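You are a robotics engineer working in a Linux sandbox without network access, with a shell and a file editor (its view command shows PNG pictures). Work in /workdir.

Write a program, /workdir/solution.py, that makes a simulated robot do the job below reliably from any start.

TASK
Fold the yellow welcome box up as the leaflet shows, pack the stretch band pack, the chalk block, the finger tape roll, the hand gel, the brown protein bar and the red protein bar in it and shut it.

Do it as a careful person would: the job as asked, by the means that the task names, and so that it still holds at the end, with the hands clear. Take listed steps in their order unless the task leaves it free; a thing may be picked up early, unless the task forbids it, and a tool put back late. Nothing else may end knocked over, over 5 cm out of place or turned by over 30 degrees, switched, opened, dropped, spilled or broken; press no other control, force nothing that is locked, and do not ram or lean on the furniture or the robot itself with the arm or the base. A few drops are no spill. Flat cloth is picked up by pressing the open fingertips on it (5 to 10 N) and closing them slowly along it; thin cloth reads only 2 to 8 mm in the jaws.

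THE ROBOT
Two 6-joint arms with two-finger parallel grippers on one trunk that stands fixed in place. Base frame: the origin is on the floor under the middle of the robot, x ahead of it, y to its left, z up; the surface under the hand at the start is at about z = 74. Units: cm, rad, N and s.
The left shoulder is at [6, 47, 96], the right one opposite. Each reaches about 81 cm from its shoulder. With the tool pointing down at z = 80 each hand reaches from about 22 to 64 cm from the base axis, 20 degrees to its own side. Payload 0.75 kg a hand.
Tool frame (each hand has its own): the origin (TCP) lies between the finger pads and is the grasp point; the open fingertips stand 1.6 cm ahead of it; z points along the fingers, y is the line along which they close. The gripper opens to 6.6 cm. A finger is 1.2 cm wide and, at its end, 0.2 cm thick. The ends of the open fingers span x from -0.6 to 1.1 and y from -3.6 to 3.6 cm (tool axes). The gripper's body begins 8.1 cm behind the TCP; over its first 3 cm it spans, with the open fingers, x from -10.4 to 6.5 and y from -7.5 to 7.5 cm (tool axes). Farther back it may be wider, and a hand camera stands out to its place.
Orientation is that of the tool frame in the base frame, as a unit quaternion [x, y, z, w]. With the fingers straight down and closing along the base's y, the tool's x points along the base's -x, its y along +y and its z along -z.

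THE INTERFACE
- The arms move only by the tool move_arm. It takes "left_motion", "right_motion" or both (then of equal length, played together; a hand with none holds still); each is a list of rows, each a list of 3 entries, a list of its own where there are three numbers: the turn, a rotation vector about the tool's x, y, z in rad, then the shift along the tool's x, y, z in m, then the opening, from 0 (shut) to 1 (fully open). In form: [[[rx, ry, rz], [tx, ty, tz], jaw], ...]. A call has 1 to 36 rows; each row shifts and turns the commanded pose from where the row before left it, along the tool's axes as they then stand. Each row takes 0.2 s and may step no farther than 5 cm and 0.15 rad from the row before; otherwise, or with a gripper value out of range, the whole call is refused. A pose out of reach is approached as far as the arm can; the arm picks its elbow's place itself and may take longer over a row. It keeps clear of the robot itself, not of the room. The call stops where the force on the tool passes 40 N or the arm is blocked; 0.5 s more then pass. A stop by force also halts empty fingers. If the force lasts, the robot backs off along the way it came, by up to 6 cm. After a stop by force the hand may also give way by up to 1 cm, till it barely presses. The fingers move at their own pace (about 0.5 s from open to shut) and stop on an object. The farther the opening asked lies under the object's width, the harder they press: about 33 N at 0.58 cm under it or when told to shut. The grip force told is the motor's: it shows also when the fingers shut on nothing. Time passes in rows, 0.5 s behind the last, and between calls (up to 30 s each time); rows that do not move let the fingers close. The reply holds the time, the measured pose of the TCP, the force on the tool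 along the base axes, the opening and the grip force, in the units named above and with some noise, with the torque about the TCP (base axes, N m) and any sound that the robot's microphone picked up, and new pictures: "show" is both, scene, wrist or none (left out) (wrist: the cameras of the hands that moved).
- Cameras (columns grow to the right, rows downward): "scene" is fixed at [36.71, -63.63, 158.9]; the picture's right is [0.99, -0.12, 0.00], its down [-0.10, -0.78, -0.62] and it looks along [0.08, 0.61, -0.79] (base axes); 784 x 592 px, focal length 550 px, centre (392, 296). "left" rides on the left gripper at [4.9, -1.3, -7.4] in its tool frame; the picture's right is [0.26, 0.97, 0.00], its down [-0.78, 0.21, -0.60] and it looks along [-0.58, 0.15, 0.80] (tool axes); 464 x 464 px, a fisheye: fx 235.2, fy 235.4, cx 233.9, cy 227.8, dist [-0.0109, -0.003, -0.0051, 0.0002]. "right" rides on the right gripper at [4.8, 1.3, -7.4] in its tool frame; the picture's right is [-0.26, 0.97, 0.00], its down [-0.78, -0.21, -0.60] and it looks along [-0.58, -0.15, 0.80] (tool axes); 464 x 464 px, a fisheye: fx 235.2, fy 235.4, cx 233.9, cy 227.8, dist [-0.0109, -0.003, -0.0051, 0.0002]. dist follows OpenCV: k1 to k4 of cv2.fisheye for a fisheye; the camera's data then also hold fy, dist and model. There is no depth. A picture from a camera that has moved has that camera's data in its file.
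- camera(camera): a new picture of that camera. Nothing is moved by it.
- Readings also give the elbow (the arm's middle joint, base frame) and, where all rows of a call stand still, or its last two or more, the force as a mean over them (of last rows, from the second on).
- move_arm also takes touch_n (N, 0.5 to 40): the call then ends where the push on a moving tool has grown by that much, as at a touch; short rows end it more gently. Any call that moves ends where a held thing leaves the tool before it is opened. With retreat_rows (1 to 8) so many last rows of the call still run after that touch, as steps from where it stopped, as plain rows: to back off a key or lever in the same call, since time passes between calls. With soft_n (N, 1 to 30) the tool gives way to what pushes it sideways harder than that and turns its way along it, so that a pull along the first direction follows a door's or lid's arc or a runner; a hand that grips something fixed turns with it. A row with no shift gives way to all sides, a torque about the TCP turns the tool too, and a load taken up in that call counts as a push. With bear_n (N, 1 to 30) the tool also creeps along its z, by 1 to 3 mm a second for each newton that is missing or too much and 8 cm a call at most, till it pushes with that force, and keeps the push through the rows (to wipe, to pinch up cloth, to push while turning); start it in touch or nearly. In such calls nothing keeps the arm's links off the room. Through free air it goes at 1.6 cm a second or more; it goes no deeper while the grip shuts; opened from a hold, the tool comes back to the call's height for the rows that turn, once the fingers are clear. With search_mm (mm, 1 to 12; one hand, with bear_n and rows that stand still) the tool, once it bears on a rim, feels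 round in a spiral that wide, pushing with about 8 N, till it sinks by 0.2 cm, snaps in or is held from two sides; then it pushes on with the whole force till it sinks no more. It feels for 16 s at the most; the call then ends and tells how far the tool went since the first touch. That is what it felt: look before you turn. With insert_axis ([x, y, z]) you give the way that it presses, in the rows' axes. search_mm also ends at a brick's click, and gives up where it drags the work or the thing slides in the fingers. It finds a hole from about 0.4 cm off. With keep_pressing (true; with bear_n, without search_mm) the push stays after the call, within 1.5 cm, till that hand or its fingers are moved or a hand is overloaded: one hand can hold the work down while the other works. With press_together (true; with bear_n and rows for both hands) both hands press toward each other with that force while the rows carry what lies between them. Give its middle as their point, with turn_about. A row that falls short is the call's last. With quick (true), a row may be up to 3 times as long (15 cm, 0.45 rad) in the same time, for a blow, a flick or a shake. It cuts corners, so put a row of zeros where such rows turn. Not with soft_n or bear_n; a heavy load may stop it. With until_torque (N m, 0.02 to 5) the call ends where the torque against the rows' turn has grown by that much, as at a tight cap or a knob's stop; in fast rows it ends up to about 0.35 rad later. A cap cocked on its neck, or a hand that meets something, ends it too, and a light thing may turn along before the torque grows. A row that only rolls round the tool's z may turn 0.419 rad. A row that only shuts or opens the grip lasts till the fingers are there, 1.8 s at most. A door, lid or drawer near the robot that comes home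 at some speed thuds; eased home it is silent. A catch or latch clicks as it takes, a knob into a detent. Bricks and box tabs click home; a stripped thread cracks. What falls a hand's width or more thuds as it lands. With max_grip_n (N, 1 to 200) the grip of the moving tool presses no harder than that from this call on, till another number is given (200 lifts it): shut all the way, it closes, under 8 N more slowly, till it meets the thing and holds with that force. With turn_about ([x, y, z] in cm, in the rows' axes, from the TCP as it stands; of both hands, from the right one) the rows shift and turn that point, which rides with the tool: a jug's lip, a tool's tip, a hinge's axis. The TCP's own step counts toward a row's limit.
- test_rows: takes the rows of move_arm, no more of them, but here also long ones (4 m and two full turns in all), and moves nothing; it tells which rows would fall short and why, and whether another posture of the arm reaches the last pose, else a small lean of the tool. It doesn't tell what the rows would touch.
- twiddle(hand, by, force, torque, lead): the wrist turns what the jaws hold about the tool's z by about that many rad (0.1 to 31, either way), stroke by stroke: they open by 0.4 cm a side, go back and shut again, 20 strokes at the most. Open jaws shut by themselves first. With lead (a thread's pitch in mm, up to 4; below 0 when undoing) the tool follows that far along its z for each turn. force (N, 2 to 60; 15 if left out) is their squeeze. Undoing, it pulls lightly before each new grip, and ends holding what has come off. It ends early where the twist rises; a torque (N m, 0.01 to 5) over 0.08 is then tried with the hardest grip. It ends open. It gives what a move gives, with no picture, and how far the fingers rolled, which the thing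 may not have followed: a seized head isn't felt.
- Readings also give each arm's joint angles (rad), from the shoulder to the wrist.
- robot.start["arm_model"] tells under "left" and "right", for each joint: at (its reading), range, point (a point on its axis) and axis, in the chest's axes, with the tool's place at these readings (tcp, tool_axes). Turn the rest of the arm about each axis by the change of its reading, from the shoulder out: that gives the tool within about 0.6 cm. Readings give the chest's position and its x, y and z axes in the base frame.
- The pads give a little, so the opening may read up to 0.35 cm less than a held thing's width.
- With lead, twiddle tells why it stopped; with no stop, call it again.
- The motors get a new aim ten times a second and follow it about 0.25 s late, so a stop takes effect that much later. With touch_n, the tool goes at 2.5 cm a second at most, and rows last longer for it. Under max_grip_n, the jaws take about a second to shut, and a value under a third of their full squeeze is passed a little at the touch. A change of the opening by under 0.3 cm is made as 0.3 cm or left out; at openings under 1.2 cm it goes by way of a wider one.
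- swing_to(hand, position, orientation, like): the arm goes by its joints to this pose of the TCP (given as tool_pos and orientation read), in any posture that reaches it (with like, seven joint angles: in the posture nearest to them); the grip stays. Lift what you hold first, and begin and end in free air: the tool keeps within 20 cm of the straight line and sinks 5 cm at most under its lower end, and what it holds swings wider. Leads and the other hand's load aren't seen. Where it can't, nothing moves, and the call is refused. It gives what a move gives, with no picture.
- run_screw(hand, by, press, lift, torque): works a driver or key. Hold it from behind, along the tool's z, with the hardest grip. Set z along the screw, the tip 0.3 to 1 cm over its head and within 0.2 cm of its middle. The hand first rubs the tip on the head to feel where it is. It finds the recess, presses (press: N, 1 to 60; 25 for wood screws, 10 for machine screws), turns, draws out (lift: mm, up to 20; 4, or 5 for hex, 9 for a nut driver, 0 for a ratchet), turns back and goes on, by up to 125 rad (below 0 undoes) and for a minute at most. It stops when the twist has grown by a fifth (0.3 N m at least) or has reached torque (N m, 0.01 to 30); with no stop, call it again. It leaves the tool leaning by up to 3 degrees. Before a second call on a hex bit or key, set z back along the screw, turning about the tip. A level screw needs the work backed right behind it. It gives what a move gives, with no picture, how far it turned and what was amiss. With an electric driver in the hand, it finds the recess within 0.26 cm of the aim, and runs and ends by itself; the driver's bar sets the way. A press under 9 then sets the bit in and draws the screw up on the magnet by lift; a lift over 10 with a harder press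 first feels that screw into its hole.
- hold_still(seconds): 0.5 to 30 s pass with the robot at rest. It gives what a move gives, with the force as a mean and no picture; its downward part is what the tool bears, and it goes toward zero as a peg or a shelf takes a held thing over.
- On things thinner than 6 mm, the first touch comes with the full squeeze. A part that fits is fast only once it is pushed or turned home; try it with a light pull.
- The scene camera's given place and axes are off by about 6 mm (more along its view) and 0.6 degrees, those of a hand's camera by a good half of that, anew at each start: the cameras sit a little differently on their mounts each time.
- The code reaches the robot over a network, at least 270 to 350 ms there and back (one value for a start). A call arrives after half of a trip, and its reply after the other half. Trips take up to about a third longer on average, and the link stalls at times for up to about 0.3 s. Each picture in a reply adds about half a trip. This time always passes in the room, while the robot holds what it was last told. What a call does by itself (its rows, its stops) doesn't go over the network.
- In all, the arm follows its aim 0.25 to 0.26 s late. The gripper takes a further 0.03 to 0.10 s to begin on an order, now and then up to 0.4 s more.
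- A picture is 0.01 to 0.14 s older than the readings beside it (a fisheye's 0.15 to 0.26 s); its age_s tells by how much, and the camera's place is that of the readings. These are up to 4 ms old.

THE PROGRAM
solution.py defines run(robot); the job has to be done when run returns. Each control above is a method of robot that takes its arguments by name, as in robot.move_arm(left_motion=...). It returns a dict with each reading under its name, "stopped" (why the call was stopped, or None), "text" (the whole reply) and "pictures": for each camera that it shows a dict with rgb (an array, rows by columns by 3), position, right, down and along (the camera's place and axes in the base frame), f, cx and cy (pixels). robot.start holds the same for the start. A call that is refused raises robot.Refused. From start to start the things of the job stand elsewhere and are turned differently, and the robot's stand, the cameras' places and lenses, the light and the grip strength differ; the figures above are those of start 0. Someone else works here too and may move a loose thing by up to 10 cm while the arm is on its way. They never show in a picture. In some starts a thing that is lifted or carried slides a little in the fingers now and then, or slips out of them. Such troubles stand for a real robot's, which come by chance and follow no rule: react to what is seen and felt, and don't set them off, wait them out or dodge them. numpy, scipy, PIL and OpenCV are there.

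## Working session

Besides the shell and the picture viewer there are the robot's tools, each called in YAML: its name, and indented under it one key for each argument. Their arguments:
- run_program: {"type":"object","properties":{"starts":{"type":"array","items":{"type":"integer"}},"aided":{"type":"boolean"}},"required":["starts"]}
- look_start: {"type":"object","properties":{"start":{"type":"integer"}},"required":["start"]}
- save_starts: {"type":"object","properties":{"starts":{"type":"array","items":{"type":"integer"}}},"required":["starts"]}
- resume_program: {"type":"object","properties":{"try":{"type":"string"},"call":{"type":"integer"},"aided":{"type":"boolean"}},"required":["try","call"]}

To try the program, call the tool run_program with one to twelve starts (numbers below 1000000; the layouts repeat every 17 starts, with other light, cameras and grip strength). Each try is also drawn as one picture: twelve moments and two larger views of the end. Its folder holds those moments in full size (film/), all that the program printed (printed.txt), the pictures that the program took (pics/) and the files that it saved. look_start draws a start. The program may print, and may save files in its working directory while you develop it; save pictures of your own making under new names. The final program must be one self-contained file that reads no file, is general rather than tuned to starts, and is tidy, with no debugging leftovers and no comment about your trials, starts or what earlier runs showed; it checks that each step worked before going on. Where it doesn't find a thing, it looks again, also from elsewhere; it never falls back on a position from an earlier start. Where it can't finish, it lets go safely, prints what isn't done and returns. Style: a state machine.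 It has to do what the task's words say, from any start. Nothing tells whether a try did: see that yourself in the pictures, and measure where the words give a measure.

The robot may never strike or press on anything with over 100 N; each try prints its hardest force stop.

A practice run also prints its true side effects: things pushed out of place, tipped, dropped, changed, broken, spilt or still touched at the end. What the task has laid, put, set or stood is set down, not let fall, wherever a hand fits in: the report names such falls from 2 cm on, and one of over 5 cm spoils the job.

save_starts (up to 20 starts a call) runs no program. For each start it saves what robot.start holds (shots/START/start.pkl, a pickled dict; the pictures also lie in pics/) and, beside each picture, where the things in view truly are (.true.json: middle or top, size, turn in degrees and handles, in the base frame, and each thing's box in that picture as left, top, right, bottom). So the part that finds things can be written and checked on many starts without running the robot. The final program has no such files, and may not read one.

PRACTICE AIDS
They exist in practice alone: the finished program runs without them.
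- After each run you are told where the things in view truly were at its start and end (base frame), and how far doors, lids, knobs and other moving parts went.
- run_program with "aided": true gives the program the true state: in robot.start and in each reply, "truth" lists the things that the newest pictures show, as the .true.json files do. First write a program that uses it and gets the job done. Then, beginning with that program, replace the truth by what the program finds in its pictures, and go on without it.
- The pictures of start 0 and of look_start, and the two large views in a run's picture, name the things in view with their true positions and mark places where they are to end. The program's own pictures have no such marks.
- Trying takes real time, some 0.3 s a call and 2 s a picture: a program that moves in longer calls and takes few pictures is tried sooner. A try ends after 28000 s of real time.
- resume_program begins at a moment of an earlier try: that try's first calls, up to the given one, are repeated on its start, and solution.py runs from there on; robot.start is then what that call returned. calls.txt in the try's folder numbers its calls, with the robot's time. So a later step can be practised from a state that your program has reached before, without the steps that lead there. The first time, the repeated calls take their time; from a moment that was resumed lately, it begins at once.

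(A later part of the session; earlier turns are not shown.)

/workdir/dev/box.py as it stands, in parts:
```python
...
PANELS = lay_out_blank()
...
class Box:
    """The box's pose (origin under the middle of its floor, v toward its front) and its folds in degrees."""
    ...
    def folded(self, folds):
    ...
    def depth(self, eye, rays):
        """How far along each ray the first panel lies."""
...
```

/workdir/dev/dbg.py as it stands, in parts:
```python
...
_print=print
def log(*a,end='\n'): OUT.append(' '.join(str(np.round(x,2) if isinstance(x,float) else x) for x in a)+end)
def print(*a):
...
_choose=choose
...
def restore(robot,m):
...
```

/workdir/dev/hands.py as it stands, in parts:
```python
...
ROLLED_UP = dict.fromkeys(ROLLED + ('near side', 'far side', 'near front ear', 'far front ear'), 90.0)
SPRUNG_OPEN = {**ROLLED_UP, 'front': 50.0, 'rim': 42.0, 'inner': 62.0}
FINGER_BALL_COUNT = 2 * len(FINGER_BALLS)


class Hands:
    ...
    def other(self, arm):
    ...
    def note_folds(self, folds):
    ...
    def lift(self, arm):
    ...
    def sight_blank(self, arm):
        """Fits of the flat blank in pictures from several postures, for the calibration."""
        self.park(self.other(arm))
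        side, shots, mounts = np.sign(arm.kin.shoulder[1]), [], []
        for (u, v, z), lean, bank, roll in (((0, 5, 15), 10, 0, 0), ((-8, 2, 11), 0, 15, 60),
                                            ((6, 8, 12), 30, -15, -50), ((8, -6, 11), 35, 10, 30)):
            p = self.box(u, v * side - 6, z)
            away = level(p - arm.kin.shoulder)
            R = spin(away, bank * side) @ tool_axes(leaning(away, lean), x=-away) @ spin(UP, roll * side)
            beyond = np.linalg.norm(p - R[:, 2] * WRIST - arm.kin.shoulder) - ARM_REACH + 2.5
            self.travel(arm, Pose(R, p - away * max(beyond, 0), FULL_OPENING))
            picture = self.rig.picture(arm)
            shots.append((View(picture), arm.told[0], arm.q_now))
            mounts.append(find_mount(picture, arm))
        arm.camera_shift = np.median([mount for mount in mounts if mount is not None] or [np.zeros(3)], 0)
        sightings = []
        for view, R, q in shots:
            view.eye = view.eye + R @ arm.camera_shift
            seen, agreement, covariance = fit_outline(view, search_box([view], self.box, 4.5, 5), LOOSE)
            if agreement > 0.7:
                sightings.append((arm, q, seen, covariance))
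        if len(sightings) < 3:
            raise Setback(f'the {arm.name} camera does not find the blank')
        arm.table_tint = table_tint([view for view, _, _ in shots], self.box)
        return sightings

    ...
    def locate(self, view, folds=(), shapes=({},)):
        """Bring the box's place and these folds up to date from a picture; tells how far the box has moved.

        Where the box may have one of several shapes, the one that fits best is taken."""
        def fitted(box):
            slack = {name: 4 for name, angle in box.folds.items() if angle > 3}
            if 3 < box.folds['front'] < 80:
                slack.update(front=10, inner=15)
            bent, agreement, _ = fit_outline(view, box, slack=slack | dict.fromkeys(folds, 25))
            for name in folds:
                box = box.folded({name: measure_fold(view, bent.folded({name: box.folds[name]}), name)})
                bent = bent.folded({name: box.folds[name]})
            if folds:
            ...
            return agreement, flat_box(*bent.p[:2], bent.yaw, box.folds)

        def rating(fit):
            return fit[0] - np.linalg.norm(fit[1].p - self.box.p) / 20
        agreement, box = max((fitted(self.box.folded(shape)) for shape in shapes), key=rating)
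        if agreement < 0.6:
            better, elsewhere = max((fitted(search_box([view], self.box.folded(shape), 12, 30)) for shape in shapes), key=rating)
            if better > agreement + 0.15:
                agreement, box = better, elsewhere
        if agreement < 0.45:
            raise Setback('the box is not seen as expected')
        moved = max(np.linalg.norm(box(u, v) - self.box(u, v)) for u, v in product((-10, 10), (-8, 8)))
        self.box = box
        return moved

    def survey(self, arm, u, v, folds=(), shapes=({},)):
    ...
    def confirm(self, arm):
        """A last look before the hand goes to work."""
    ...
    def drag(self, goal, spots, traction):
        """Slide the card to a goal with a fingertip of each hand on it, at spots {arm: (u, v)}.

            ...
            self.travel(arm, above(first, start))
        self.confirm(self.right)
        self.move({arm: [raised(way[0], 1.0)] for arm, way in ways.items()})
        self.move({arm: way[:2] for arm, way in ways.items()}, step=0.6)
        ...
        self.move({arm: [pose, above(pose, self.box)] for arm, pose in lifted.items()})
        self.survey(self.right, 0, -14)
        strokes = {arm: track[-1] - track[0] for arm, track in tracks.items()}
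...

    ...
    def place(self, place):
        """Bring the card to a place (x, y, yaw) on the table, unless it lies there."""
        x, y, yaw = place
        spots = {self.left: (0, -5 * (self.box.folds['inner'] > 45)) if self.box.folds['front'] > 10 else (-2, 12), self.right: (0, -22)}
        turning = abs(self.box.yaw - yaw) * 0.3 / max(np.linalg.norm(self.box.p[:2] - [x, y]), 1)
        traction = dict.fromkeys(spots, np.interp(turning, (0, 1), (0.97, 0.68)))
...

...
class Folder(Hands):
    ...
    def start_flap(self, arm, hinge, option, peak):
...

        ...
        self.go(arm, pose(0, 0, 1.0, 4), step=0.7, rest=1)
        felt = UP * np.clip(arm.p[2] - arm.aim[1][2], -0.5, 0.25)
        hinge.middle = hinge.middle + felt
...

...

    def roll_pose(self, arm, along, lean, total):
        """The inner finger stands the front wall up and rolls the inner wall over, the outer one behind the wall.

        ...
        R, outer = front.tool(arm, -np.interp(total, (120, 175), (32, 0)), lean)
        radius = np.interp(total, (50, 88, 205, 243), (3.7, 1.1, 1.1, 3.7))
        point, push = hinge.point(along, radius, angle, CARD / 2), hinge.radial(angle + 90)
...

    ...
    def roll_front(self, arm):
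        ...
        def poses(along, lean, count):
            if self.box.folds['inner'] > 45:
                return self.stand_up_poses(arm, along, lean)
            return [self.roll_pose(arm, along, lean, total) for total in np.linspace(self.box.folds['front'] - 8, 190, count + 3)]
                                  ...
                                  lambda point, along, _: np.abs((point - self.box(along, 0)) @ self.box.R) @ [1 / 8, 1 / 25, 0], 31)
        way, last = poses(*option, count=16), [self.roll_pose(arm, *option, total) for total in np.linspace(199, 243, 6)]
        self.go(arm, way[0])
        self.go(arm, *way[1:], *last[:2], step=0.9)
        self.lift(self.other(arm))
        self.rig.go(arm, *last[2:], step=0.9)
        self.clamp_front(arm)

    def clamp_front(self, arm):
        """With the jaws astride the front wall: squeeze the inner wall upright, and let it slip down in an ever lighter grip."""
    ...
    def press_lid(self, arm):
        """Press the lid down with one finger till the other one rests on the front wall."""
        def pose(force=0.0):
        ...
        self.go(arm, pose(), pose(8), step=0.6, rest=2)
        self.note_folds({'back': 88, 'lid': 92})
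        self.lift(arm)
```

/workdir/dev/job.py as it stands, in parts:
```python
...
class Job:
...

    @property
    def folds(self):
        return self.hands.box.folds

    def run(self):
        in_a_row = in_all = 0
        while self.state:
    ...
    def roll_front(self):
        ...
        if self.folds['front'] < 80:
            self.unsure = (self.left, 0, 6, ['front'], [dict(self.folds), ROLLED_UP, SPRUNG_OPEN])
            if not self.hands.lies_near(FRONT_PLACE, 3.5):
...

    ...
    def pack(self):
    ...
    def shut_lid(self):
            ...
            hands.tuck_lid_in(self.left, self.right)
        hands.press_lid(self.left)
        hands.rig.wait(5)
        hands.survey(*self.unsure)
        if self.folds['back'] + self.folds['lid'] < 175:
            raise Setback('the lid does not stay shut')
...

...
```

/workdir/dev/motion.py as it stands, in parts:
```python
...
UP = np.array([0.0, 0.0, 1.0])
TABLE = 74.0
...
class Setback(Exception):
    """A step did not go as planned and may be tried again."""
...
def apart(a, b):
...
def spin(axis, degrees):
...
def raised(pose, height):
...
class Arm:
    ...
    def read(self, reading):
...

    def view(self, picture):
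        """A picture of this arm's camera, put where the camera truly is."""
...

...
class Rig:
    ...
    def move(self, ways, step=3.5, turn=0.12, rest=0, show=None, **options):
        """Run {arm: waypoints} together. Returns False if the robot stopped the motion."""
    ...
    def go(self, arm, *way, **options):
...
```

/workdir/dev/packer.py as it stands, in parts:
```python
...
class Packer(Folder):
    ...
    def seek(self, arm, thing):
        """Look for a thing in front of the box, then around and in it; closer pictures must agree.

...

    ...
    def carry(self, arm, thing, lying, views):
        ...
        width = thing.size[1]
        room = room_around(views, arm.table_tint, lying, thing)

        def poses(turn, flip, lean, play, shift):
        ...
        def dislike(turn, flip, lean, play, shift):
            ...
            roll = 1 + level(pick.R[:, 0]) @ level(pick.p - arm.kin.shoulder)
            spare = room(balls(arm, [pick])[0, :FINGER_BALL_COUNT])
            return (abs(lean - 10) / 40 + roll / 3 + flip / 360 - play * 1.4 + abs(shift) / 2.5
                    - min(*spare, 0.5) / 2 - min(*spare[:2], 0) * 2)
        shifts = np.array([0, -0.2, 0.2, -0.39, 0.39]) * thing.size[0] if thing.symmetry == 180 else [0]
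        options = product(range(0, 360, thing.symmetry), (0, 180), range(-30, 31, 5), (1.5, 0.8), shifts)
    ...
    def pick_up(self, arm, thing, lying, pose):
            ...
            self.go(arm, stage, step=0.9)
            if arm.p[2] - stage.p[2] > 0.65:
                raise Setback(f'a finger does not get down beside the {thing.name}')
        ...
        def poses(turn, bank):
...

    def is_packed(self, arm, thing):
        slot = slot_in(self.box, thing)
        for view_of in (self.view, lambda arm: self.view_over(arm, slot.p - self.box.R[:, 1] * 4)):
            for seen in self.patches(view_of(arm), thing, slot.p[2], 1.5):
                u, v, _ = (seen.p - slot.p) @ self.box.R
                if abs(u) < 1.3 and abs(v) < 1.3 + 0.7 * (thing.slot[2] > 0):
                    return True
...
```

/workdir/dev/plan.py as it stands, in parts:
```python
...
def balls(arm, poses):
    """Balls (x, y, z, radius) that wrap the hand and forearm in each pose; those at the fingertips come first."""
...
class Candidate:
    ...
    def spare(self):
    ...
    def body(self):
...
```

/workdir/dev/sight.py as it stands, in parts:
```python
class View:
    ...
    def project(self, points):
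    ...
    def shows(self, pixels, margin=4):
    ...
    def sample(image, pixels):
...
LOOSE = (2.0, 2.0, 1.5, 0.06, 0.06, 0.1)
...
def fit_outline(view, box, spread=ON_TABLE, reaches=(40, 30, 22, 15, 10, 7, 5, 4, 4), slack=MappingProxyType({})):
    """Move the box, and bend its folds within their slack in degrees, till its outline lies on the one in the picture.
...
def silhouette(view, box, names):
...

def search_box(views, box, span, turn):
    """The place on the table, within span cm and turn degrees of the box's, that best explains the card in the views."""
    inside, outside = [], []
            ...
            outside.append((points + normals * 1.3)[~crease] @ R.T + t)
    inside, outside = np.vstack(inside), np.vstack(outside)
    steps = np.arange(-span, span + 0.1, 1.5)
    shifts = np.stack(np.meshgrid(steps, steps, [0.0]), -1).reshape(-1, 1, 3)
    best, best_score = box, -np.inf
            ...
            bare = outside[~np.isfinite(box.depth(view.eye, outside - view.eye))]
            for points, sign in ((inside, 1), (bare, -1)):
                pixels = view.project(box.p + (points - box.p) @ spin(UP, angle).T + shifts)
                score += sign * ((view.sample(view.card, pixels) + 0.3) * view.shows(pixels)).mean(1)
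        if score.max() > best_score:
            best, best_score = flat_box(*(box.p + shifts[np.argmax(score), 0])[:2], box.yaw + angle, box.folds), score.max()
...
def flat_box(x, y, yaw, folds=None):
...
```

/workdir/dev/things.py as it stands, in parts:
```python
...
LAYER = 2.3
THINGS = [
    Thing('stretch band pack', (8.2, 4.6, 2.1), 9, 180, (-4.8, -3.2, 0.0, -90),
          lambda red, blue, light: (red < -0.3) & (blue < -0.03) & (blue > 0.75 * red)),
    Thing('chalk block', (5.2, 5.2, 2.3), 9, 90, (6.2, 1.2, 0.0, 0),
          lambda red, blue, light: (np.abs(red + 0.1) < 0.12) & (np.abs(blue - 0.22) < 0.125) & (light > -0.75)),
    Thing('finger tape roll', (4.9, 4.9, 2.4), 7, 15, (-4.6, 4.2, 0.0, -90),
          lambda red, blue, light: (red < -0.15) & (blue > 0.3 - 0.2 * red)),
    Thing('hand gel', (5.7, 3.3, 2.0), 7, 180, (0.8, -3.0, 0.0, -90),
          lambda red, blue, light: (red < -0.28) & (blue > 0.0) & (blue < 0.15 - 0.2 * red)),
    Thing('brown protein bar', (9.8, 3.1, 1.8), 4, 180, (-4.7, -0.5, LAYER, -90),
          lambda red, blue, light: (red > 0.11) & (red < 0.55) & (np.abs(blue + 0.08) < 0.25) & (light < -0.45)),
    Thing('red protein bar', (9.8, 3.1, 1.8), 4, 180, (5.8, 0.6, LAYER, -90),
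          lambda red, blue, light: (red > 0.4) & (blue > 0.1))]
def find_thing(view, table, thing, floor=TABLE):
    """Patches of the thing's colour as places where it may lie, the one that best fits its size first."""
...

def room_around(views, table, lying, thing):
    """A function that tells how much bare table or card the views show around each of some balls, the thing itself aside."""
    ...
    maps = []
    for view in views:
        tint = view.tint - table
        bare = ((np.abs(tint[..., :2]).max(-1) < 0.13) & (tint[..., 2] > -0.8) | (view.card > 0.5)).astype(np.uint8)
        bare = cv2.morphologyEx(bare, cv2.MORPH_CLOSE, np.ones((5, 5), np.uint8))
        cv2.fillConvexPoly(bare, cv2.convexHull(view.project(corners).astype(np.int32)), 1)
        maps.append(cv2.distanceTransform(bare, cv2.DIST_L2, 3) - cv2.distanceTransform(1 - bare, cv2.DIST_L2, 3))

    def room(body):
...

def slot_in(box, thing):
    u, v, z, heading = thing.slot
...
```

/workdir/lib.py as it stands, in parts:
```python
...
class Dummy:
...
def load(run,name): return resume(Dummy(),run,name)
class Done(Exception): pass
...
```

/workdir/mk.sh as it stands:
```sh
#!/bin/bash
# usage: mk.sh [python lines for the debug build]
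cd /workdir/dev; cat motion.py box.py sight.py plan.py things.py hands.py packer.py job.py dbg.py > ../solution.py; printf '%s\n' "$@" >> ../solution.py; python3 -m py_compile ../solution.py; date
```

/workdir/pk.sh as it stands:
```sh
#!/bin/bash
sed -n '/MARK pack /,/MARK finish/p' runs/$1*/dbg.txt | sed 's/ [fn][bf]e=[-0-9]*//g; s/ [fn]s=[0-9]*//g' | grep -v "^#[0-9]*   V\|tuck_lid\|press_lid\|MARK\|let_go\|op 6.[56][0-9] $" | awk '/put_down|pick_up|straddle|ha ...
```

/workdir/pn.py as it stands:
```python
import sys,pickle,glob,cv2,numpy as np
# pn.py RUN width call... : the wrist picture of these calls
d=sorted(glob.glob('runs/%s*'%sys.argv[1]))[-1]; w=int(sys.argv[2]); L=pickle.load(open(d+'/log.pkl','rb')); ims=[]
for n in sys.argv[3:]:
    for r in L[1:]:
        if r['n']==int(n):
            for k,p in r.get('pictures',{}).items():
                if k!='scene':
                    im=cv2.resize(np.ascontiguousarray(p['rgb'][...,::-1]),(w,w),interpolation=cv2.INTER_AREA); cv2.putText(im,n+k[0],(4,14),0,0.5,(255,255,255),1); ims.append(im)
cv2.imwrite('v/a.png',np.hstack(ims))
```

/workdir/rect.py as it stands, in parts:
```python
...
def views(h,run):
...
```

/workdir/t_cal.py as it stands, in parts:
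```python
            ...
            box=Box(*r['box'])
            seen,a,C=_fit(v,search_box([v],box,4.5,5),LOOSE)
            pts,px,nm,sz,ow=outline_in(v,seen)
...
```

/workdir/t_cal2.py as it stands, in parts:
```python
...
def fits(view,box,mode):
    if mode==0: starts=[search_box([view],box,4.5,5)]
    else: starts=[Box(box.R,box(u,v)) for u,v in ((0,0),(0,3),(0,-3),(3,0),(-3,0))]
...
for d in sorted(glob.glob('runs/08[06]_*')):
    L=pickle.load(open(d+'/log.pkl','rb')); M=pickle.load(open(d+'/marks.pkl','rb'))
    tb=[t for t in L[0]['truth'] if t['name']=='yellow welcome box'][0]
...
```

View /workdir/v/a.png

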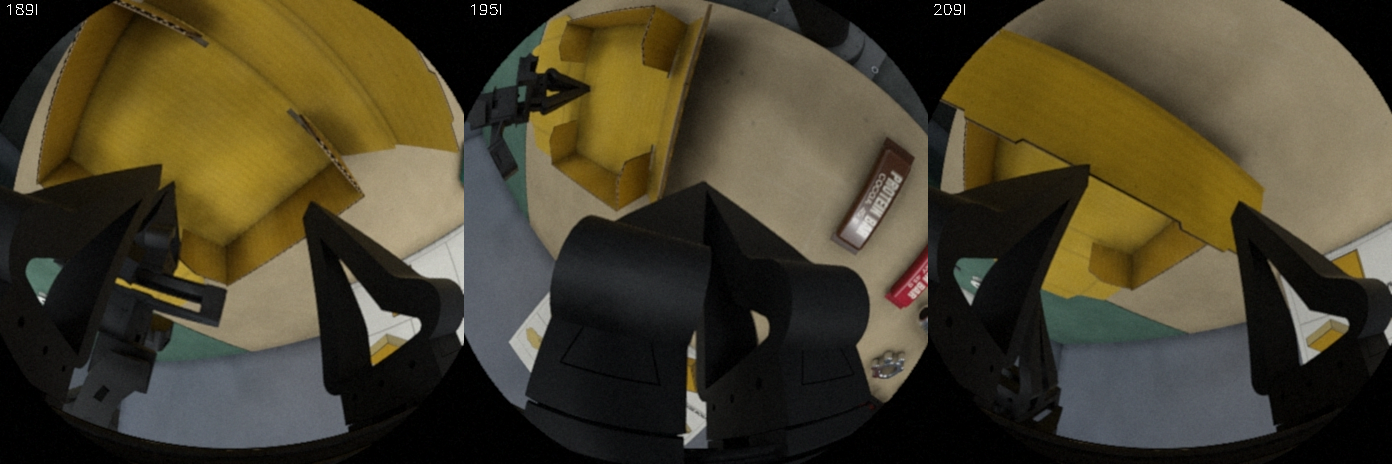

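```bash
cd /workdir/dev; cp hands.py hands_old8.py; cp things.py things_old2.py; cp packer.py packer_old2.py; python3 - <<'E'
import re
def sub(f,a,b,n=1):
    s=open(f).read(); assert s.count(a)>=1,(f,a); open(f,'w').write(s.replace(a,b) if n==0 else s.replace(a,b,n))
sub('box.py','''    @property
    def yaw(self):''','''    def around(self):
        """The box a little to each side of its place."""
        return [Box(self.R, self(u, v), self.folds) for u, v in ((0, 3), (0, -3), (3, 0), (-3, 0))]

    @property
    def yaw(self):''')
sub('hands.py','''            seen, agreement, covariance = fit_outline(view, search_box([view], self.box, 4.5, 5), LOOSE)
            if agreement > 0.7:''','''            starts = [self.box, *self.box.around(), search_box(view, self.box, 4.5, 5)]
            seen, agreement, covariance = max((fit_outline(view, start, LOOSE) for start in starts), key=lambda fit: fit[1])
            if agreement > 0.8:''')
sub('hands.py','''        agreement, box = max((fitted(self.box.folded(shape)) for shape in shapes), key=rating)
        if agreement < 0.6:
            better, elsewhere = max((fitted(search_box([view], self.box.folded(shape), 12, 30)) for shape in shapes), key=rating)
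            if better > agreement + 0.15:
                agreement, box = better, elsewhere
''','''        agreement, box = max((fitted(self.box.folded(shape)) for shape in shapes), key=rating)
        if agreement < 0.75:
            found = [search_box(view, self.box.folded(shape), 12, 30) for shape in shapes]
            better, elsewhere = max(map(fitted, found), key=rating)
            if better < 0.85:
                better, elsewhere = max((better, elsewhere), *map(fitted, elsewhere.around()), key=rating)
            if better > agreement + 0.15:
                agreement, box = better, elsewhere
''')
sub('job.py','search_box([view],','search_box(view,')
sub('sight.py','''def search_box(views, box, span, turn):
    """The place on the table, within span cm and turn degrees of the box's, that best explains the card in the views."""''','''def search_box(view, box, span, turn):
    """The place on the table, within span cm and turn degrees of the box's, that best explains the card in a view."""''')
sub('sight.py','''    inside, outside = np.vstack(inside), np.vstack(outside)
''','''    inside, outside = np.vstack(inside), np.vstack(outside)
    bare = outside[~np.isfinite(box.depth(view.eye, outside - view.eye))]
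''')
sub('sight.py','''        for view in views:
            bare = outside[~np.isfinite(box.depth(view.eye, outside - view.eye))]
            for points, sign in ((inside, 1), (bare, -1)):
                pixels = view.project(box.p + (points - box.p) @ spin(UP, angle).T + shifts)
                score += sign * ((view.sample(view.card, pixels) + 0.3) * view.shows(pixels)).mean(1)
''','''        for points, sign in ((inside, 1), (bare, -1)):
            pixels = view.project(box.p + (points - box.p) @ spin(UP, angle).T + shifts)
            score += sign * ((view.sample(view.card, pixels) + 0.3) * view.shows(pixels)).mean(1)
''')
# roll
sub('hands.py',"""SPRUNG_OPEN = {**ROLLED_UP, 'front': 50.0, 'rim': 42.0, 'inner': 62.0}
""","""SPRUNG_OPEN = {**ROLLED_UP, 'front': 50.0, 'rim': 42.0, 'inner': 62.0}
HALF_ROLLED = {**SPRUNG_OPEN, 'inner': 18.0}
""")
sub('job.py','[dict(self.folds), ROLLED_UP, SPRUNG_OPEN]','[dict(self.folds), ROLLED_UP, SPRUNG_OPEN, HALF_ROLLED]')
sub('hands.py','def roll_pose(self, arm, along, lean, total):','def roll_pose(self, arm, along, lean, total, inset=0.0):')
sub('hands.py','radius = np.interp(total, (50, 88, 205, 243), (3.7, 1.1, 1.1, 3.7))','radius = max(inset, np.interp(total, (50, 88, 205, 243), (3.7, 1.1, 1.1, 3.7)))')
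sub('hands.py',"""            if self.box.folds['inner'] > 45:
                return self.stand_up""","""            if self.box.folds['rim'] > 25:
                return self.stand_up""")
sub('hands.py','''        way, last = poses(*option, count=16), [self.roll_pose(arm, *option, total) for total in np.linspace(199, 243, 6)]
        self.go(arm, way[0])
        self.go(arm, *way[1:], *last[:2], step=0.9)
        self.lift(self.other(arm))
        self.rig.go(arm, *last[2:], step=0.9)
        self.clamp_front(arm)
''','''
        def rolling(inset, *totals):
            return [self.roll_pose(arm, *option, total, inset) for total in totals]
        first, *way = poses(*option, count=16)
        self.go(arm, first)
        self.go(arm, *way, *rolling(0, 199, 208), step=0.9)
        inset = 2.2 * (arm.held_up > 0.4)
        if inset:
            self.go(arm, *rolling(0, 185, 165), *rolling(inset, 165, 180, 195, 208), step=0.9)
        self.lift(self.other(arm))
        self.rig.go(arm, *rolling(inset, 217, 225, 234, 243), step=0.9)
        if arm.held_up > 1.5:
            raise Setback('the inner wall does not go down')
        self.clamp_front(arm)
''')
sub('motion.py','''    def view(self, picture):''','''    @property
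    def held_up(self):
        """How far the tool is above where it was sent."""
        return self.p[2] - self.aim[1][2]

    def view(self, picture):''')
sub('hands.py','np.clip(arm.p[2] - arm.aim[1][2], -0.5, 0.25)','np.clip(arm.held_up, -0.5, 0.25)')
sub('packer.py','if arm.p[2] - stage.p[2] > 0.65:','if arm.held_up > 0.65:')
# drag
sub('hands.py','''        self.confirm(self.right)
        self.move({arm: [raised(way[0], 1.0)]''','''        watcher = list(spots)[-1]
        self.confirm(watcher)
        self.move({arm: [raised(way[0], 1.0)]''')
sub('hands.py','self.survey(self.right, 0, -14)','self.survey(watcher, 0, -14 if watcher is self.right else 0)')
sub('hands.py','''        spots = {self.left: (0, -5 * (self.box.folds['inner'] > 45)) if self.box.folds['front'] > 10 else (-2, 12), self.right: (0, -22)}
''','''        spots = {self.left: (0, -5 * (self.box.folds['rim'] > 25)) if self.box.folds['front'] > 10 else (-2, 12), self.right: (0, -22)}
        reaching = [arm for arm, spot in spots.items() if apart(self.box(*spot), arm.kin.shoulder) < 70]
        if len(reaching) == 1 and self.box.folds['inner'] < 80:
            self.drag(flat_box(x, y, self.box.yaw, self.box.folds), {reaching[0]: (0, -5)}, {reaching[0]: 0.97})
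''')
sub('hands.py','Slide the card to a goal with a fingertip of each hand on it, at spots','Slide the card to a goal with fingertips on it, at spots')
# lid
sub('hands.py','''till the other one rests on the front wall."""''','''till the other one rests on the front wall; tells whether it got there."""''')
sub('hands.py','''        self.note_folds({'back': 88, 'lid': 92})
        self.lift(arm)
''','''        down = arm.held_up < 0.9
        self.note_folds({'back': 88, 'lid': 92})
        self.lift(arm)
        return down
''')
sub('job.py','        hands.press_lid(self.left)\n','        down = hands.press_lid(self.left)\n')
sub('job.py',"if self.folds['back'] + self.folds['lid'] < 175:","if not down or self.folds['back'] + self.folds['lid'] < 175:")
# slots
sub('things.py','(-4.8, -3.2, 0.0, -90)','(-0.3, -2.6, 0.0, -90)')
sub('things.py','(6.2, 1.2, 0.0, 0)','(-6.0, -1.0, 0.0, 0)')
sub('things.py','(-4.6, 4.2, 0.0, -90)','(6.1, -1.0, 0.0, 0)')
sub('things.py','(0.8, -3.0, 0.0, -90)','(-0.3, -2.2, LAYER, -90)')
sub('things.py','(-4.7, -0.5, LAYER, -90)','(-5.9, -1.2, LAYER, -90)')
sub('things.py','(5.8, 0.6, LAYER, -90)','(5.7, -1.2, LAYER, -90)')
sub('packer.py','''    def is_packed(self, arm, thing):
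''','''    def is_packed(self, arm, thing):
        """Whether a thing lies at its place, and clear of where the lid's wings come down."""
''')
sub('packer.py','''                if abs(u) < 1.3 and abs(v) < 1.3 + 0.7 * (thing.slot[2] > 0):''','''                if abs(u) < 1.3 and abs(v) < 1.8 and abs(thing.slot[0] + u) + thing.size[1] / 2 < 9.5:''')
E
cd ..; sed -i 's/search_box(\[v\],/search_box(v,/; s/search_box(\[view\],/search_box(view,/' t_cal.py t_cal2.py; ./mk.sh "RESUME=('086_start131','pack')"
```

```text
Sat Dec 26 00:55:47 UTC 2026
```

resume_program:
  try: "086_start131"
  call: 302
  aided: true

```text
start 131: the program ran to its end; ended at 1066 s after 162 calls; force stops 0; side effects: none; picture: runs/087_start131/film.png
truly, at the start (base frame, cm): yellow welcome box middle [39.9, -2.0, 74.1], turned -169.0 degrees; stretch band pack middle [46.4, 34.9, 75.0], turned 7.0 degrees; yellow welcome box inside top [39.9, -2.2, 74.3], turned -169.0 degrees; chalk block middle [46.8, 24.5, 75.1], turned -88.0 degrees; finger tape roll middle [58.7, 34.5, 75.2], turned -88.0 degrees; hand gel middle [55.7, 25.5, 75.0], turned -17.0 degrees; brown protein bar middle [34.8, 27.7, 74.9], turned 4.0 degrees; red protein bar middle [33.5, 34.1, 74.9], turned 2.0 degrees; yellow welcome box right side middle [26.7, -4.5, 74.1], turned to 0.0 degrees (shut 90.0, open 0.0); yellow welcome box front wall middle [37.7, 9.2, 74.1], turned to -0.0 degrees (shut 90.0, open 0.0); yellow welcome box back wall middle [42.0, -13.2, 74.1], turned to -0.0 degrees (shut 90.0, open 0.0); yellow welcome box right front ear middle [24.6, 6.5, 74.1], turned to -0.0 degrees (shut 90.0, open 0.0); yellow welcome box wall top middle [37.2, 12.2, 74.1], turned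 to -0.0 degrees (shut 90.0, open 0.0); yellow welcome box right back ear middle [28.8, -15.6, 74.1], turned to 0.0 degrees (shut 90.0, open 0.0); yellow welcome box inner wall middle [36.6, 15.2, 74.1], turned to -0.0 degrees (shut 90.0, open 0.0); yellow welcome box left side middle [53.1, 0.5, 74.1], turned to 0.0 degrees (shut 90.0, open 0.0)
truly, at the end (base frame, cm): yellow welcome box inside top [41.6, 4.5, 74.3], turned -180.0 degrees; yellow welcome box wall top middle [41.5, 13.0, 79.7], turned to 83.8 degrees (shut 90.0, open 0.0); star collar middle [45.5, 46.0, 74.9], turned -56.0 degrees; dumbbell bar middle [36.5, 52.0, 76.1], turned 89.0 degrees; yellow welcome box front wall middle [41.5, 13.4, 76.9], turned to 89.5 degrees (shut 90.0, open 0.0); yellow welcome box inner wall middle [41.5, 12.6, 77.0], turned to 95.4 degrees (shut 90.0, open 0.0); yellow welcome box lid flap middle [41.5, 12.2, 77.4], turned to 88.0 degrees (shut 90.0, open 0.0); small yellow plate middle [56.4, 40.5, 78.6], turned 0.0 degrees; medium green plate middle [56.5, 44.9, 79.6], turned 0.0 degrees; large red plate middle [56.5, 49.3, 80.3], turned 0.0 degrees; yellow welcome box right lid wing middle [31.4, 4.3, 77.5], turned to 91.6 degrees (shut 90.0, open 0.0); yellow welcome box right side middle [30.9, 4.6, 76.9], turned to 89.3 degrees (shut 90.0, open 0.0); yellow welcome box lid middle [41.6, 4.0, 79.7], turned to 91.8 degrees (shut 90.0, open 0.0); star collar middle [45.5, 57.0, 74.9], turned -90.0 degrees; yellow welcome box back wall middle [41.6, -4.1, 76.9], turned to 88.0 degrees (shut 90.0, open 0.0); large red plate middle [56.5, 53.7, 80.3], turned 0.0 degrees
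truly, parts that move: yellow welcome box right side turns from 90 (shut) to 0 (open) degrees: 0 at the start, 0 to 141.6 on the way, 89.3 at the end; yellow welcome box front wall turns from 90 (shut) to 0 (open) degrees: -0 at the start, -0.1 to 89.9 on the way, 89.5 at the end; yellow welcome box back wall turns from 90 (shut) to 0 (open) degrees: -0 at the start, -0.5 to 90.5 on the way, 88 at the end; yellow welcome box right front ear turns from 90 (shut) to 0 (open) degrees: -0 at the start, -14.3 to 149.5 on the way, 89.6 at the end; yellow welcome box wall top turns from 90 (shut) to 0 (open) degrees: -0 at the start, -0 to 97.2 on the way, 83.8 at the end; yellow welcome box right back ear turns from 90 (shut) to 0 (open) degrees: 0 at the start, -0.8 to 150.6 on the way, 90.1 at the end; yellow welcome box inner wall turns from 90 (shut) to 0 (open) degrees: -0 at the start, -0 to 107.8 on the way, 95.4 at the end; yellow welcome box left side turns from 90 (shut) to 0 (open) degrees: 0 at the start, 0 to 142.2 on the way, 89.3 at the end
#354 pack: a finger does not get down beside the finger tape roll
#464 The box is folded, packed and shut.
```

```bash
cd /workdir; sed -n '/MARK pack /,/MARK shut_lid/p' runs/087_start131/dbg.txt | sed 's/ [fn][bf]e=[-0-9]*//g; s/ [fn]s=[0-9]*//g' | grep -v "^#[0-9]*   V" | cut -c1-130; grep "MARK shut_lid" runs/087_start131/dbg.txt; grep -n "^348\|^349\|^35[0-5]" runs/087_start131/calls.txt | cut -c1-200
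```

```text
== MARK pack #302 t=769
#306   I stretc ([45.9, 34.8, 74.0], 7, 0.1) T ([46.4, 34.9, 75.0], 7.0, 0)
#306   choose carry [0, 0, 10, 1.5, np.float64(0.0)] [3.11] 0.2s
#308   I stretc ([45.9, 34.7, 74.0], 7, 0.1) T ([46.4, 34.9, 75.0], 7.0, 0)
#312   I stretc ([45.9, 34.7, 74.0], 7, 0.1) T ([46.4, 34.9, 75.0], 7.0, 0)
#313 pick_up l d [ 0.01 -0.13  0.07] F [-5.  2.  3.] op 6.09 
#314 pick_up l d [ 0.11 -0.11  0.18] F [-4.  2.  2.] op 6.09 
#315 pick_up l d [0.29 0.01 0.19] F [-3.  1.  2.] op 4.51 
#320 put_down l d [0.12 0.02 0.15] F [-6.  8.  3.] op 4.51 
#321 put_down l d [ 0.13 -0.08  0.13] F [-5.  6.  2.] op 5.21 
#322 put_down l d [-0.08 -0.   -0.18] F [ 6. -8. -3.] op 6.60 
#323   P stretc True off [0.1 0.5 1.2] yaw 90.0 tilt 0
== MARK pack2 #323 t=803
#325   I chalk  ([46.4, 24.2, 74.0], 92, 0.1) T ([46.8, 24.5, 75.1], -88.0, 0)
#325   choose carry [270, 0, 10, 1.5, 0] [1.29] 0.1s
#327   I chalk  ([46.4, 24.2, 74.0], 92, 0.1) T ([46.8, 24.5, 75.1], -88.0, 0)
#331   I chalk  ([46.4, 24.2, 74.0], 92, 0.1) T ([46.8, 24.5, 75.1], -88.0, 0)
#332 pick_up l d [-0.19  0.04 -0.  ] F [-5.  3.  3.] op 6.60 
#333 pick_up l d [-0.06  0.01  0.03] F [-2.  2.  3.] op 6.60 
#334 pick_up l d [-0.11 -0.04 -0.09] F [-4.  2.  2.] op 5.15 
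#339 put_down l d [-0.05 -0.03  0.04] F [-4.  6.  2.] op 5.15 
#340 put_down l d [ 0.06 -0.04  0.02] F [-4.  6.  2.] op 5.85 
#341 put_down l d [-0.06  0.01  0.04] F [ 1. -1. -4.] op 6.60 
#342   P chalk  True off [0.  0.  1.3] yaw 91.0 tilt 0
== MARK pack3 #342 t=834
#346   I finger ([58.3, 34.3, 74.0], 93, 0.3) T ([58.7, 34.5, 75.2], -88.0, 0)
#346   choose carry [195, 0, 15, 1.5, 0] [1.36] 0.5s
#348   I finger ([58.2, 34.3, 74.0], 5, 0.4) T ([58.7, 34.5, 75.2], -88.0, 0)
#352   I finger ([58.1, 33.7, 74.0], 173, 1.7) T ([58.7, 34.5, 75.2], -88.0, 0)
#353 pick_up l d [-0.06  0.07  0.04] F [-8.  2.  2.] op 6.60 
#354 pick_up l d [0.34 0.03 0.82] F [-8.  2. 10.] op 6.60 
!! #354 pack: a finger does not get down beside the finger tape roll
== MARK pack4 #358 t=861
#364   S finger ([58.1, 34.3, 74.0], 94, 0.3) T ([58.7, 34.5, 75.2], -88.0, 0)
#364   choose carry [195, 0, 15, 1.5, 0] [1.36] 0.5s
#366   I finger ([58.2, 34.3, 74.0], 90, 0.4) T ([58.7, 34.5, 75.2], -88.0, 0)
#370   I finger ([58.2, 33.9, 74.0], 173, 1.3) T ([58.7, 34.5, 75.2], -88.0, 0)
#371 pick_up l d [-0.2   0.18  0.06] F [-6.  1.  1.] op 6.60 
#372 pick_up l d [0.14 0.15 0.65] F [-7.  2.  8.] op 6.60 
#373 pick_up l d [0.29 0.17 0.69] F [-6.  2. 10.] op 5.04 
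#379 put_down l d [-0.02 -0.16  0.65] F [-8.  8.  6.] op 5.04 
#380 put_down l d [0.01 0.1  0.13] F [-7.  7.  3.] op 5.74 
#381 put_down l d [-0.09  0.07 -0.05] F [ 8. -8. -2.] op 6.60 
#382   P finger True off [0.1 0.5 1.4] yaw 160.0 tilt 0
== MARK pack5 #382 t=903
#386   I hand g ([54.5, 25.4, 74.0], 163, 0.2) T ([55.7, 25.5, 75.0], -17.0, 0)
#386   choose carry [180, 0, 10, 1.5, np.float64(0.0)] [3.31] 0.2s
#388   I hand g ([54.5, 25.4, 74.0], 163, 0.2) T ([55.7, 25.5, 75.0], -17.0, 0)
#392   I hand g ([54.4, 25.3, 74.0], 163, 0.3) T ([55.7, 25.5, 75.0], -17.0, 0)
#393 pick_up l d [-0.28 -0.11  0.01] F [-7.  4.  2.] op 4.80 
#394 pick_up l d [-0.16 -0.15  0.08] F [-4.  2.  2.] op 4.80 
#395 pick_up l d [-0.09 -0.18  0.01] F [-4.  2.  2.] op 3.37 
#400 put_down l d [ 0.11  0.03 -0.02] F [-6.  9.  2.] op 3.37 
#401 put_down l d [ 0.05 -0.18  0.03] F [-6.  8.  1.] op 4.07 
#402 put_down l d [-0.04  0.11 -0.18] F [ 4. -7. -2.] op 6.56 
#403   P hand g True off [ 0.1 -0.7  3.3] yaw 90.0 tilt 0
== MARK pack6 #403 t=937
#405   I brown  ([34.1, 27.4, 74.0], 4, 0.4) T ([34.8, 27.7, 74.9], 4.0, 0)
#405   choose carry [0, 0, 10, 1.5, np.float64(0.0)] [0.8] 0.2s
#407   I brown  ([34.0, 27.3, 74.0], 4, 0.2) T ([34.8, 27.7, 74.9], 4.0, 0)
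#410   I brown  ([33.8, 27.2, 74.0], 4, 0.3) T ([34.8, 27.7, 74.9], 4.0, 0)
#411 pick_up l d [-0.01 -0.07  0.08] F [-4.  2.  3.] op 4.55 
#412 pick_up l d [ 0.06 -0.07  0.12] F [-3.  2.  3.] op 4.55 
#413 pick_up l d [ 0.26 -0.15  0.12] F [-2.  1.  2.] op 3.08 
#419 put_down l d [0.19 0.14 0.11] F [-4.  6.  3.] op 3.08 
#420 put_down l d [ 0.23 -0.02  0.11] F [-2.  4.  1.] op 3.76 
#421 put_down l d [ 0.08  0.16 -0.06] F [ 3. -6. -3.] op 6.58 
#422   P brown  True off [0.3 0.3 3.4] yaw 90.0 tilt 0
== MARK pack7 #422 t=969
#424   I red pr ([32.7, 33.9, 74.0], 1, 0.3) T ([33.5, 34.1, 74.9], 2.0, 0)
#424   choose carry [0, 0, 10, 1.5, np.float64(0.0)] [0.96] 0.2s
#426   I red pr ([32.7, 33.8, 74.0], 2, 0.2) T ([33.5, 34.1, 74.9], 2.0, 0)
#430   I red pr ([32.6, 33.8, 74.0], 2, 0.2) T ([33.5, 34.1, 74.9], 2.0, 0)
#431 pick_up l d [ 0.11 -0.22  0.2 ] F [-4.  2.  2.] op 4.58 
#432 pick_up l d [ 0.14 -0.21  0.21] F [-5.  1.  3.] op 4.58 
#433 pick_up l d [ 0.3  -0.23  0.21] F [-2.  1.  3.] op 3.06 
#439 put_down l d [0.06 0.05 0.31] F [-9. 10.  1.] op 3.06 
#440 put_down l d [ 0.02 -0.1   0.38] F [-9.  9.  1.] op 3.76 
#441 put_down l d [-0.06  0.12 -0.09] F [ 4. -5. -3.] op 6.56 
#442   P red pr True off [0.2 0.1 3.5] yaw 90.0 tilt 0
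== MARK pack8 #442 t=1000
== MARK shut_lid #442 t=1000
== MARK shut_lid #442 t=1000
348:348 846.7 s move_arm
349:349 848.3 s move_arm
350:350 849.3 s move_arm
351:351 850.3 s move_arm
352:352 851.3 s move_arm
353:353 852.8 s move_arm
354:354 853.8 s move_arm
355:355 855.4 s move_arm
```

```bash
cd /workdir; python3 pn.py 087_start131 464 346 348 352; python3 - <<'E'
import pickle
L=pickle.load(open('runs/087_start131/log.pkl','rb'))
seen={}
for r in L:
    for t in r.get('truth',[]):
        if 'welcome' not in t['name']: seen[(t['name'],round(t['centre'][1]))]=t
for k,t in seen.items():
    if any(w in k[0] for w in('plate','collar','dumb','leaf','rack')): print({a:b for a,b in t.items() if a!='box'})
for r in L[1:]:
    if r['n'] in (353,354,372,373): print(r['n'],r['left_tool_pos'],r['left_torque'],r['left_wrist_force'],r['left_orientation'])
E
```

```text
{'name': 'small yellow plate', 'centre': [56.4, 40.5, 78.6], 'size': [7.9, 7.9, 1.1], 'yaw': 0.0, 'tilt': 90, 'foot_top_z': [74.6, 82.7]}
{'name': 'medium green plate', 'centre': [56.5, 44.9, 79.6], 'size': [9.9, 9.9, 1.3], 'yaw': 0.0, 'tilt': 90, 'foot_top_z': [74.6, 84.5]}
{'name': 'star collar', 'centre': [45.5, 46.0, 74.9], 'size': [5.8, 5.1, 1.8], 'yaw': -56.0, 'tilt': 0, 'foot_top_z': [74.0, 75.8]}
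{'name': 'large red plate', 'centre': [56.5, 49.3, 80.3], 'size': [11.5, 11.5, 1.4], 'yaw': 0.0, 'tilt': 90, 'foot_top_z': [74.6, 86.1]}
{'name': 'large red plate', 'centre': [56.5, 53.7, 80.3], 'size': [11.5, 11.5, 1.4], 'yaw': 0.0, 'tilt': 90, 'foot_top_z': [74.6, 86.1]}
{'name': 'dumbbell bar', 'centre': [36.5, 52.0, 76.1], 'size': [4.2, 4.8, 26.2], 'yaw': 89.0, 'tilt': 90, 'foot_top_z': [74.0, 78.2]}
353 [58.51, 34.4, 76.82] [0.1, 0.04, -0.11] [-7.5, 2.2, 2.3] [0.622, 0.774, -0.049, 0.108]
354 [58.91, 34.35, 76.9] [0.5, 0.28, 0.07] [-8.3, 1.8, 9.5] [0.621, 0.774, -0.046, 0.113]
372 [58.67, 34.51, 76.72] [0.27, 0.23, 0.13] [-7.4, 2.5, 8.3] [0.611, 0.782, -0.051, 0.111]
373 [58.82, 34.52, 76.77] [0.4, 0.29, 0.15] [-5.6, 2.6, 8.1] [0.613, 0.78, -0.049, 0.113]
```

View /workdir/v/a.png

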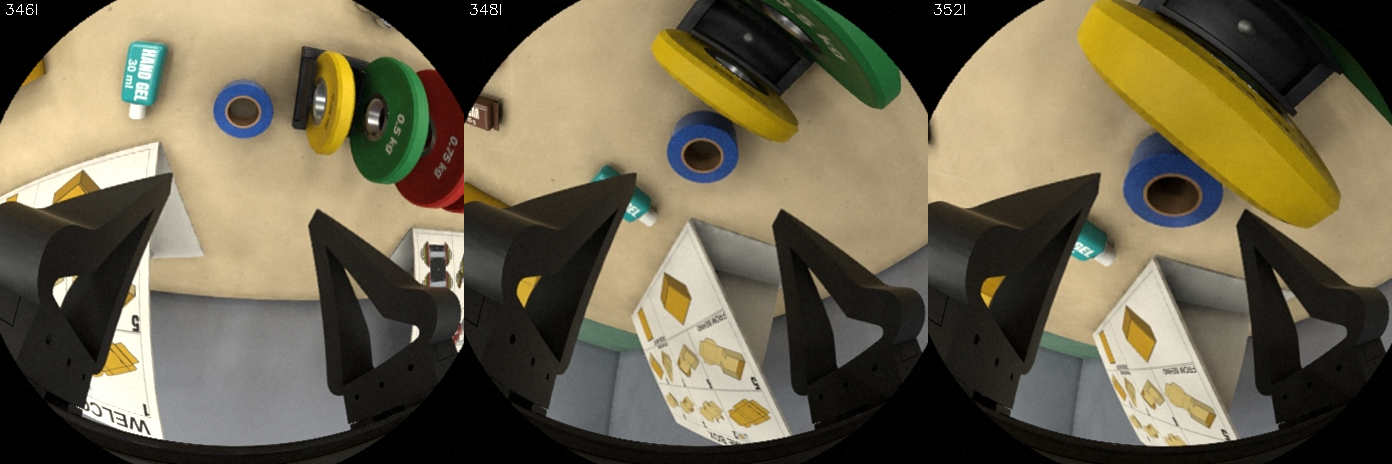

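```bash
cd /workdir/dev; python3 - <<'E'
s=open('things.py').read()
a=s.index('def room_around'); b=s.index('def slot_in')
s=s[:a]+'''def cover(mask, view, thing, lying, rim):
    reach = np.array(thing.size) * [0.5, 0.5, 1] + [rim, 0.5, 0]
    corners = (np.array(list(product((-1, 1), (-1, 1), (0, 1)))) * reach) @ spin(UP, lying.heading).T + lying.p
    cv2.fillConvexPoly(mask, cv2.convexHull(view.project(corners).astype(np.int32)), 1)


class Room:
    """What some views show to be free around a thing that is to be picked up."""

    def __init__(self, views, table, box, thing, lying):
        self.views, self.floor, self.bare, self.low = views, lying.p[2], [], []
        for view in views:
            tint = view.tint - table
            card = (view.card > 0.5) & (cv2.dilate(silhouette(view, box, PANELS), np.ones((15, 15), np.uint8)) > 0)
            mask = ((np.abs(tint[..., :2]).max(-1) < 0.13) & (tint[..., 2] > -0.8) | card).astype(np.uint8)
            cover(mask, view, thing, lying, 0.5)
            self.bare.append(self.distances(mask, 5))
            for other in THINGS:
                for seen in find_thing(view, table, other):
                    if seen.misfit < 1.5:
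                        cover(mask, view, other, seen, 1.7)
            self.low.append(self.distances(mask, 9))

    @staticmethod
    def distances(mask, speck):
        mask = cv2.morphologyEx(mask, cv2.MORPH_CLOSE, np.ones((speck, speck), np.uint8))
        return cv2.distanceTransform(mask, cv2.DIST_L2, 3) - cv2.distanceTransform(1 - mask, cv2.DIST_L2, 3)

    def clearance(self, maps, points):
        return np.max([np.where(view.shows(view.project(points)), view.sample(distance, view.project(points)[None])[0], -30)
                       * np.linalg.norm(points - view.eye, axis=1) / view.focal[0] for view, distance in zip(self.views, maps)], 0)

    def under(self, body):
        return np.c_[body[:, :2], np.full(len(body), self.floor)]

    def for_fingers(self, body):
        """How much bare table or card there is around the place under each of some balls."""
        return self.clearance(self.bare, self.under(body)) - body[:, 3]

    def for_hand(self, body):
        """How far some balls are from anything that may be taller than the things to pack."""
        return np.maximum(self.clearance(self.low, self.under(body)), self.clearance(self.low, body[:, :3])) - body[:, 3]


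'''+s[b:]
open('things.py','w').write(s)
s=open('packer.py').read()
s=s.replace("room = room_around(views, arm.table_tint, lying, thing)","room = Room(views, arm.table_tint, self.box, thing, lying)")
s=s.replace('''            spare = room(balls(arm, [pick])[0, :FINGER_BALL_COUNT])
            return (abs(lean - 10) / 40 + roll / 3 + flip / 360 - play * 1.4 + abs(shift) / 2.5
                    - min(*spare, 0.5) / 2 - min(*spare[:2], 0) * 2)
''','''            body = balls(arm, [pick])[0]
            fingers, hand = room.for_fingers(body[:FINGER_BALL_COUNT]), body[FINGER_BALL_COUNT:][:6]
            sunk = np.minimum(-room.for_hand(hand), TABLE + 9 - hand[:, 2] + hand[:, 3])
            return (abs(lean - 10) / 40 + roll / 3 + flip / 360 - play * 1.4 + abs(shift) / 2.5
                    - min(*fingers, 0.5) / 2 - min(*fingers[:2], 0) * 2 + max(*sunk, 0) / 2)
''')
open('packer.py','w').write(s)
E
cd ..; ./mk.sh; cat > t_pick.py <<'E'
import sys,glob
exec(open('lib.py').read())
def plates(body):
    # true gap to the plates (discs in the x-z plane)
    g=9
    for y,z,r,t in((40.5,78.6,3.95,.55),(44.9,79.6,4.95,.65),(49.3,80.3,5.75,.7)):
        d=np.hypot((np.hypot(body[:,0]-56.5,body[:,2]-z)-r).clip(0),(np.abs(body[:,1]-y)-t).clip(0))-body[:,3]; g=min(g,d.min())
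    return g
def choose(dislike,*groups):
    v=_choose(dislike,*groups); raise Done(v,[c for c in groups[0] if list(c.option)==v][0])
for d in sorted(sum([glob.glob('runs/'+a+'*') for a in sys.argv[1:]],[])):
    L=pickle.load(open(d+'/log.pkl','rb')); M=pickle.load(open(d+'/marks.pkl','rb')); over={}; out=[]
    old=[l.split('carry')[1].replace('np.float64','').split(']')[0] for l in open(d+'/dbg.txt') if 'choose carry' in l]
    for k in [k for k in M if k.startswith('pack')][:6]:
        job=restore(Dummy(),M[k]); h=job.hands; h.overviews=over
        if len(h.packed)!=len(out): break
        pics=iter([r for r in L[1:] if r['n']>M[k]['call'] and 'left' in r.get('pictures',{})])
        def vd(arm,*a):
            r=next(pics); arm.read(r); return arm.view(r['pictures']['left'])
        h.view_down=vd; thing=THINGS[len(h.packed)]
        try:
            lying,views=h.seek(h.left,thing); t0=time.time(); h.carry(h.left,thing,lying,views)
        except Done as e:
            v,c=e.args; off=np.r_[np.array(TRUTH[thing.name]['centre'])[:2]-lying.p[:2],0,0] if thing.name in TRUTH else 0
            out.append('%s h%d f%d l%d p%.1f s%.0f g%.1f'%(thing.name[:2],(v[0]+lying.heading+180)%360-180,v[1],v[2],v[3],v[4],plates(balls(h.left,c.poses[:1])[0]+off)))
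        except Setback as e: out.append(str(e))
    _print(d[5:],' | '.join(o.replace(' f0','').replace(' p1.5','').replace(' s0','').replace(' g9.0','') for o in out))
E
python3 t_pick.py 080 086
```

```text
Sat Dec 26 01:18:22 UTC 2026
080_start120 st h-4 l5 g3.4 | ch h-24 l10 g8.9 | fi h-33 l15 g3.0 | ha h3 l10 | br h13 l10 | re h-16 l10
080_start121 st h-21 l10 g2.0 | ch h1 l10 | fi h-19 l15 g1.7 | ha h-14 l10 | br h14 l10 | re h14 l15
080_start122 
080_start123 st h7 l10 g5.4
080_start126 st h-2 l15 g5.9 | ch h-69 l10 g8.0 | fi h46 l15 g2.0 | ha h-14 l10 g7.2 | br h-3 l0 | re h-172 l15
080_start127 
080_start128 st h0 l10 g3.3 | ch h-2 l10 g8.8 | fi h48 l20 g1.7
080_start129 st h2 l5 g3.2 | ch h-8 l10 | fi h30 l15 g2.4 | ha h5 l10 g8.1 | br h-17 l5 | re h-5 l10
086_start130 st h14 l10 g4.1 | ch h25 l10 | fi h64 l15 g1.9 | ha h9 l10 g6.6 | br h9 l10 | re h12 l10
086_start131 st h6 l10 g4.9 | ch h1 l10 | fi h47 l15 g1.2 | ha h-17 l10 g6.3 | br h4 l10 | re h1 l10
086_start132 
086_start133 st h-11 l10 g5.2 | ch h-71 l10 | fi h-4 l15 g1.8 | ha h-16 l15 | br h19 l10 | re h10 l10
086_start134 st h-7 l20 g3.6
086_start135 
086_start136 st h0 l10 g2.2 | ch h-64 l10 | fi h49 l15 g1.3 | ha h-20 l10 g5.7 | br h-3 l0 | re h-24 l10
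086_start137 st h-4 l5 g3.4 | ch h-25 l10 g8.9 | fi h-33 l15 g3.0 | ha h2 l10 | br h13 l10 | re h-16 l10
086_start138 st h-21 l10 g2.0 | ch h1 l10 | fi h-28 l15 g2.0 | ha h-13 l10 | br h14 l10 | re h14 l10
086_start139 st h-4 l10 g3.0 | ch h0 l10 | fi h45 l15 g2.4
086_start140 st h7 l10 g5.4 | ch h4 l10 | fi h46 l15 g1.8 | ha h-4 l10 g7.1 | br h6 l5 | re h-21 l10
086_start141 st h10 l10 g4.5 | ch h3 l10 | fi h-34 l15 g2.0 | ha h-4 l10 | br h15 l10 | re h26 l10
```

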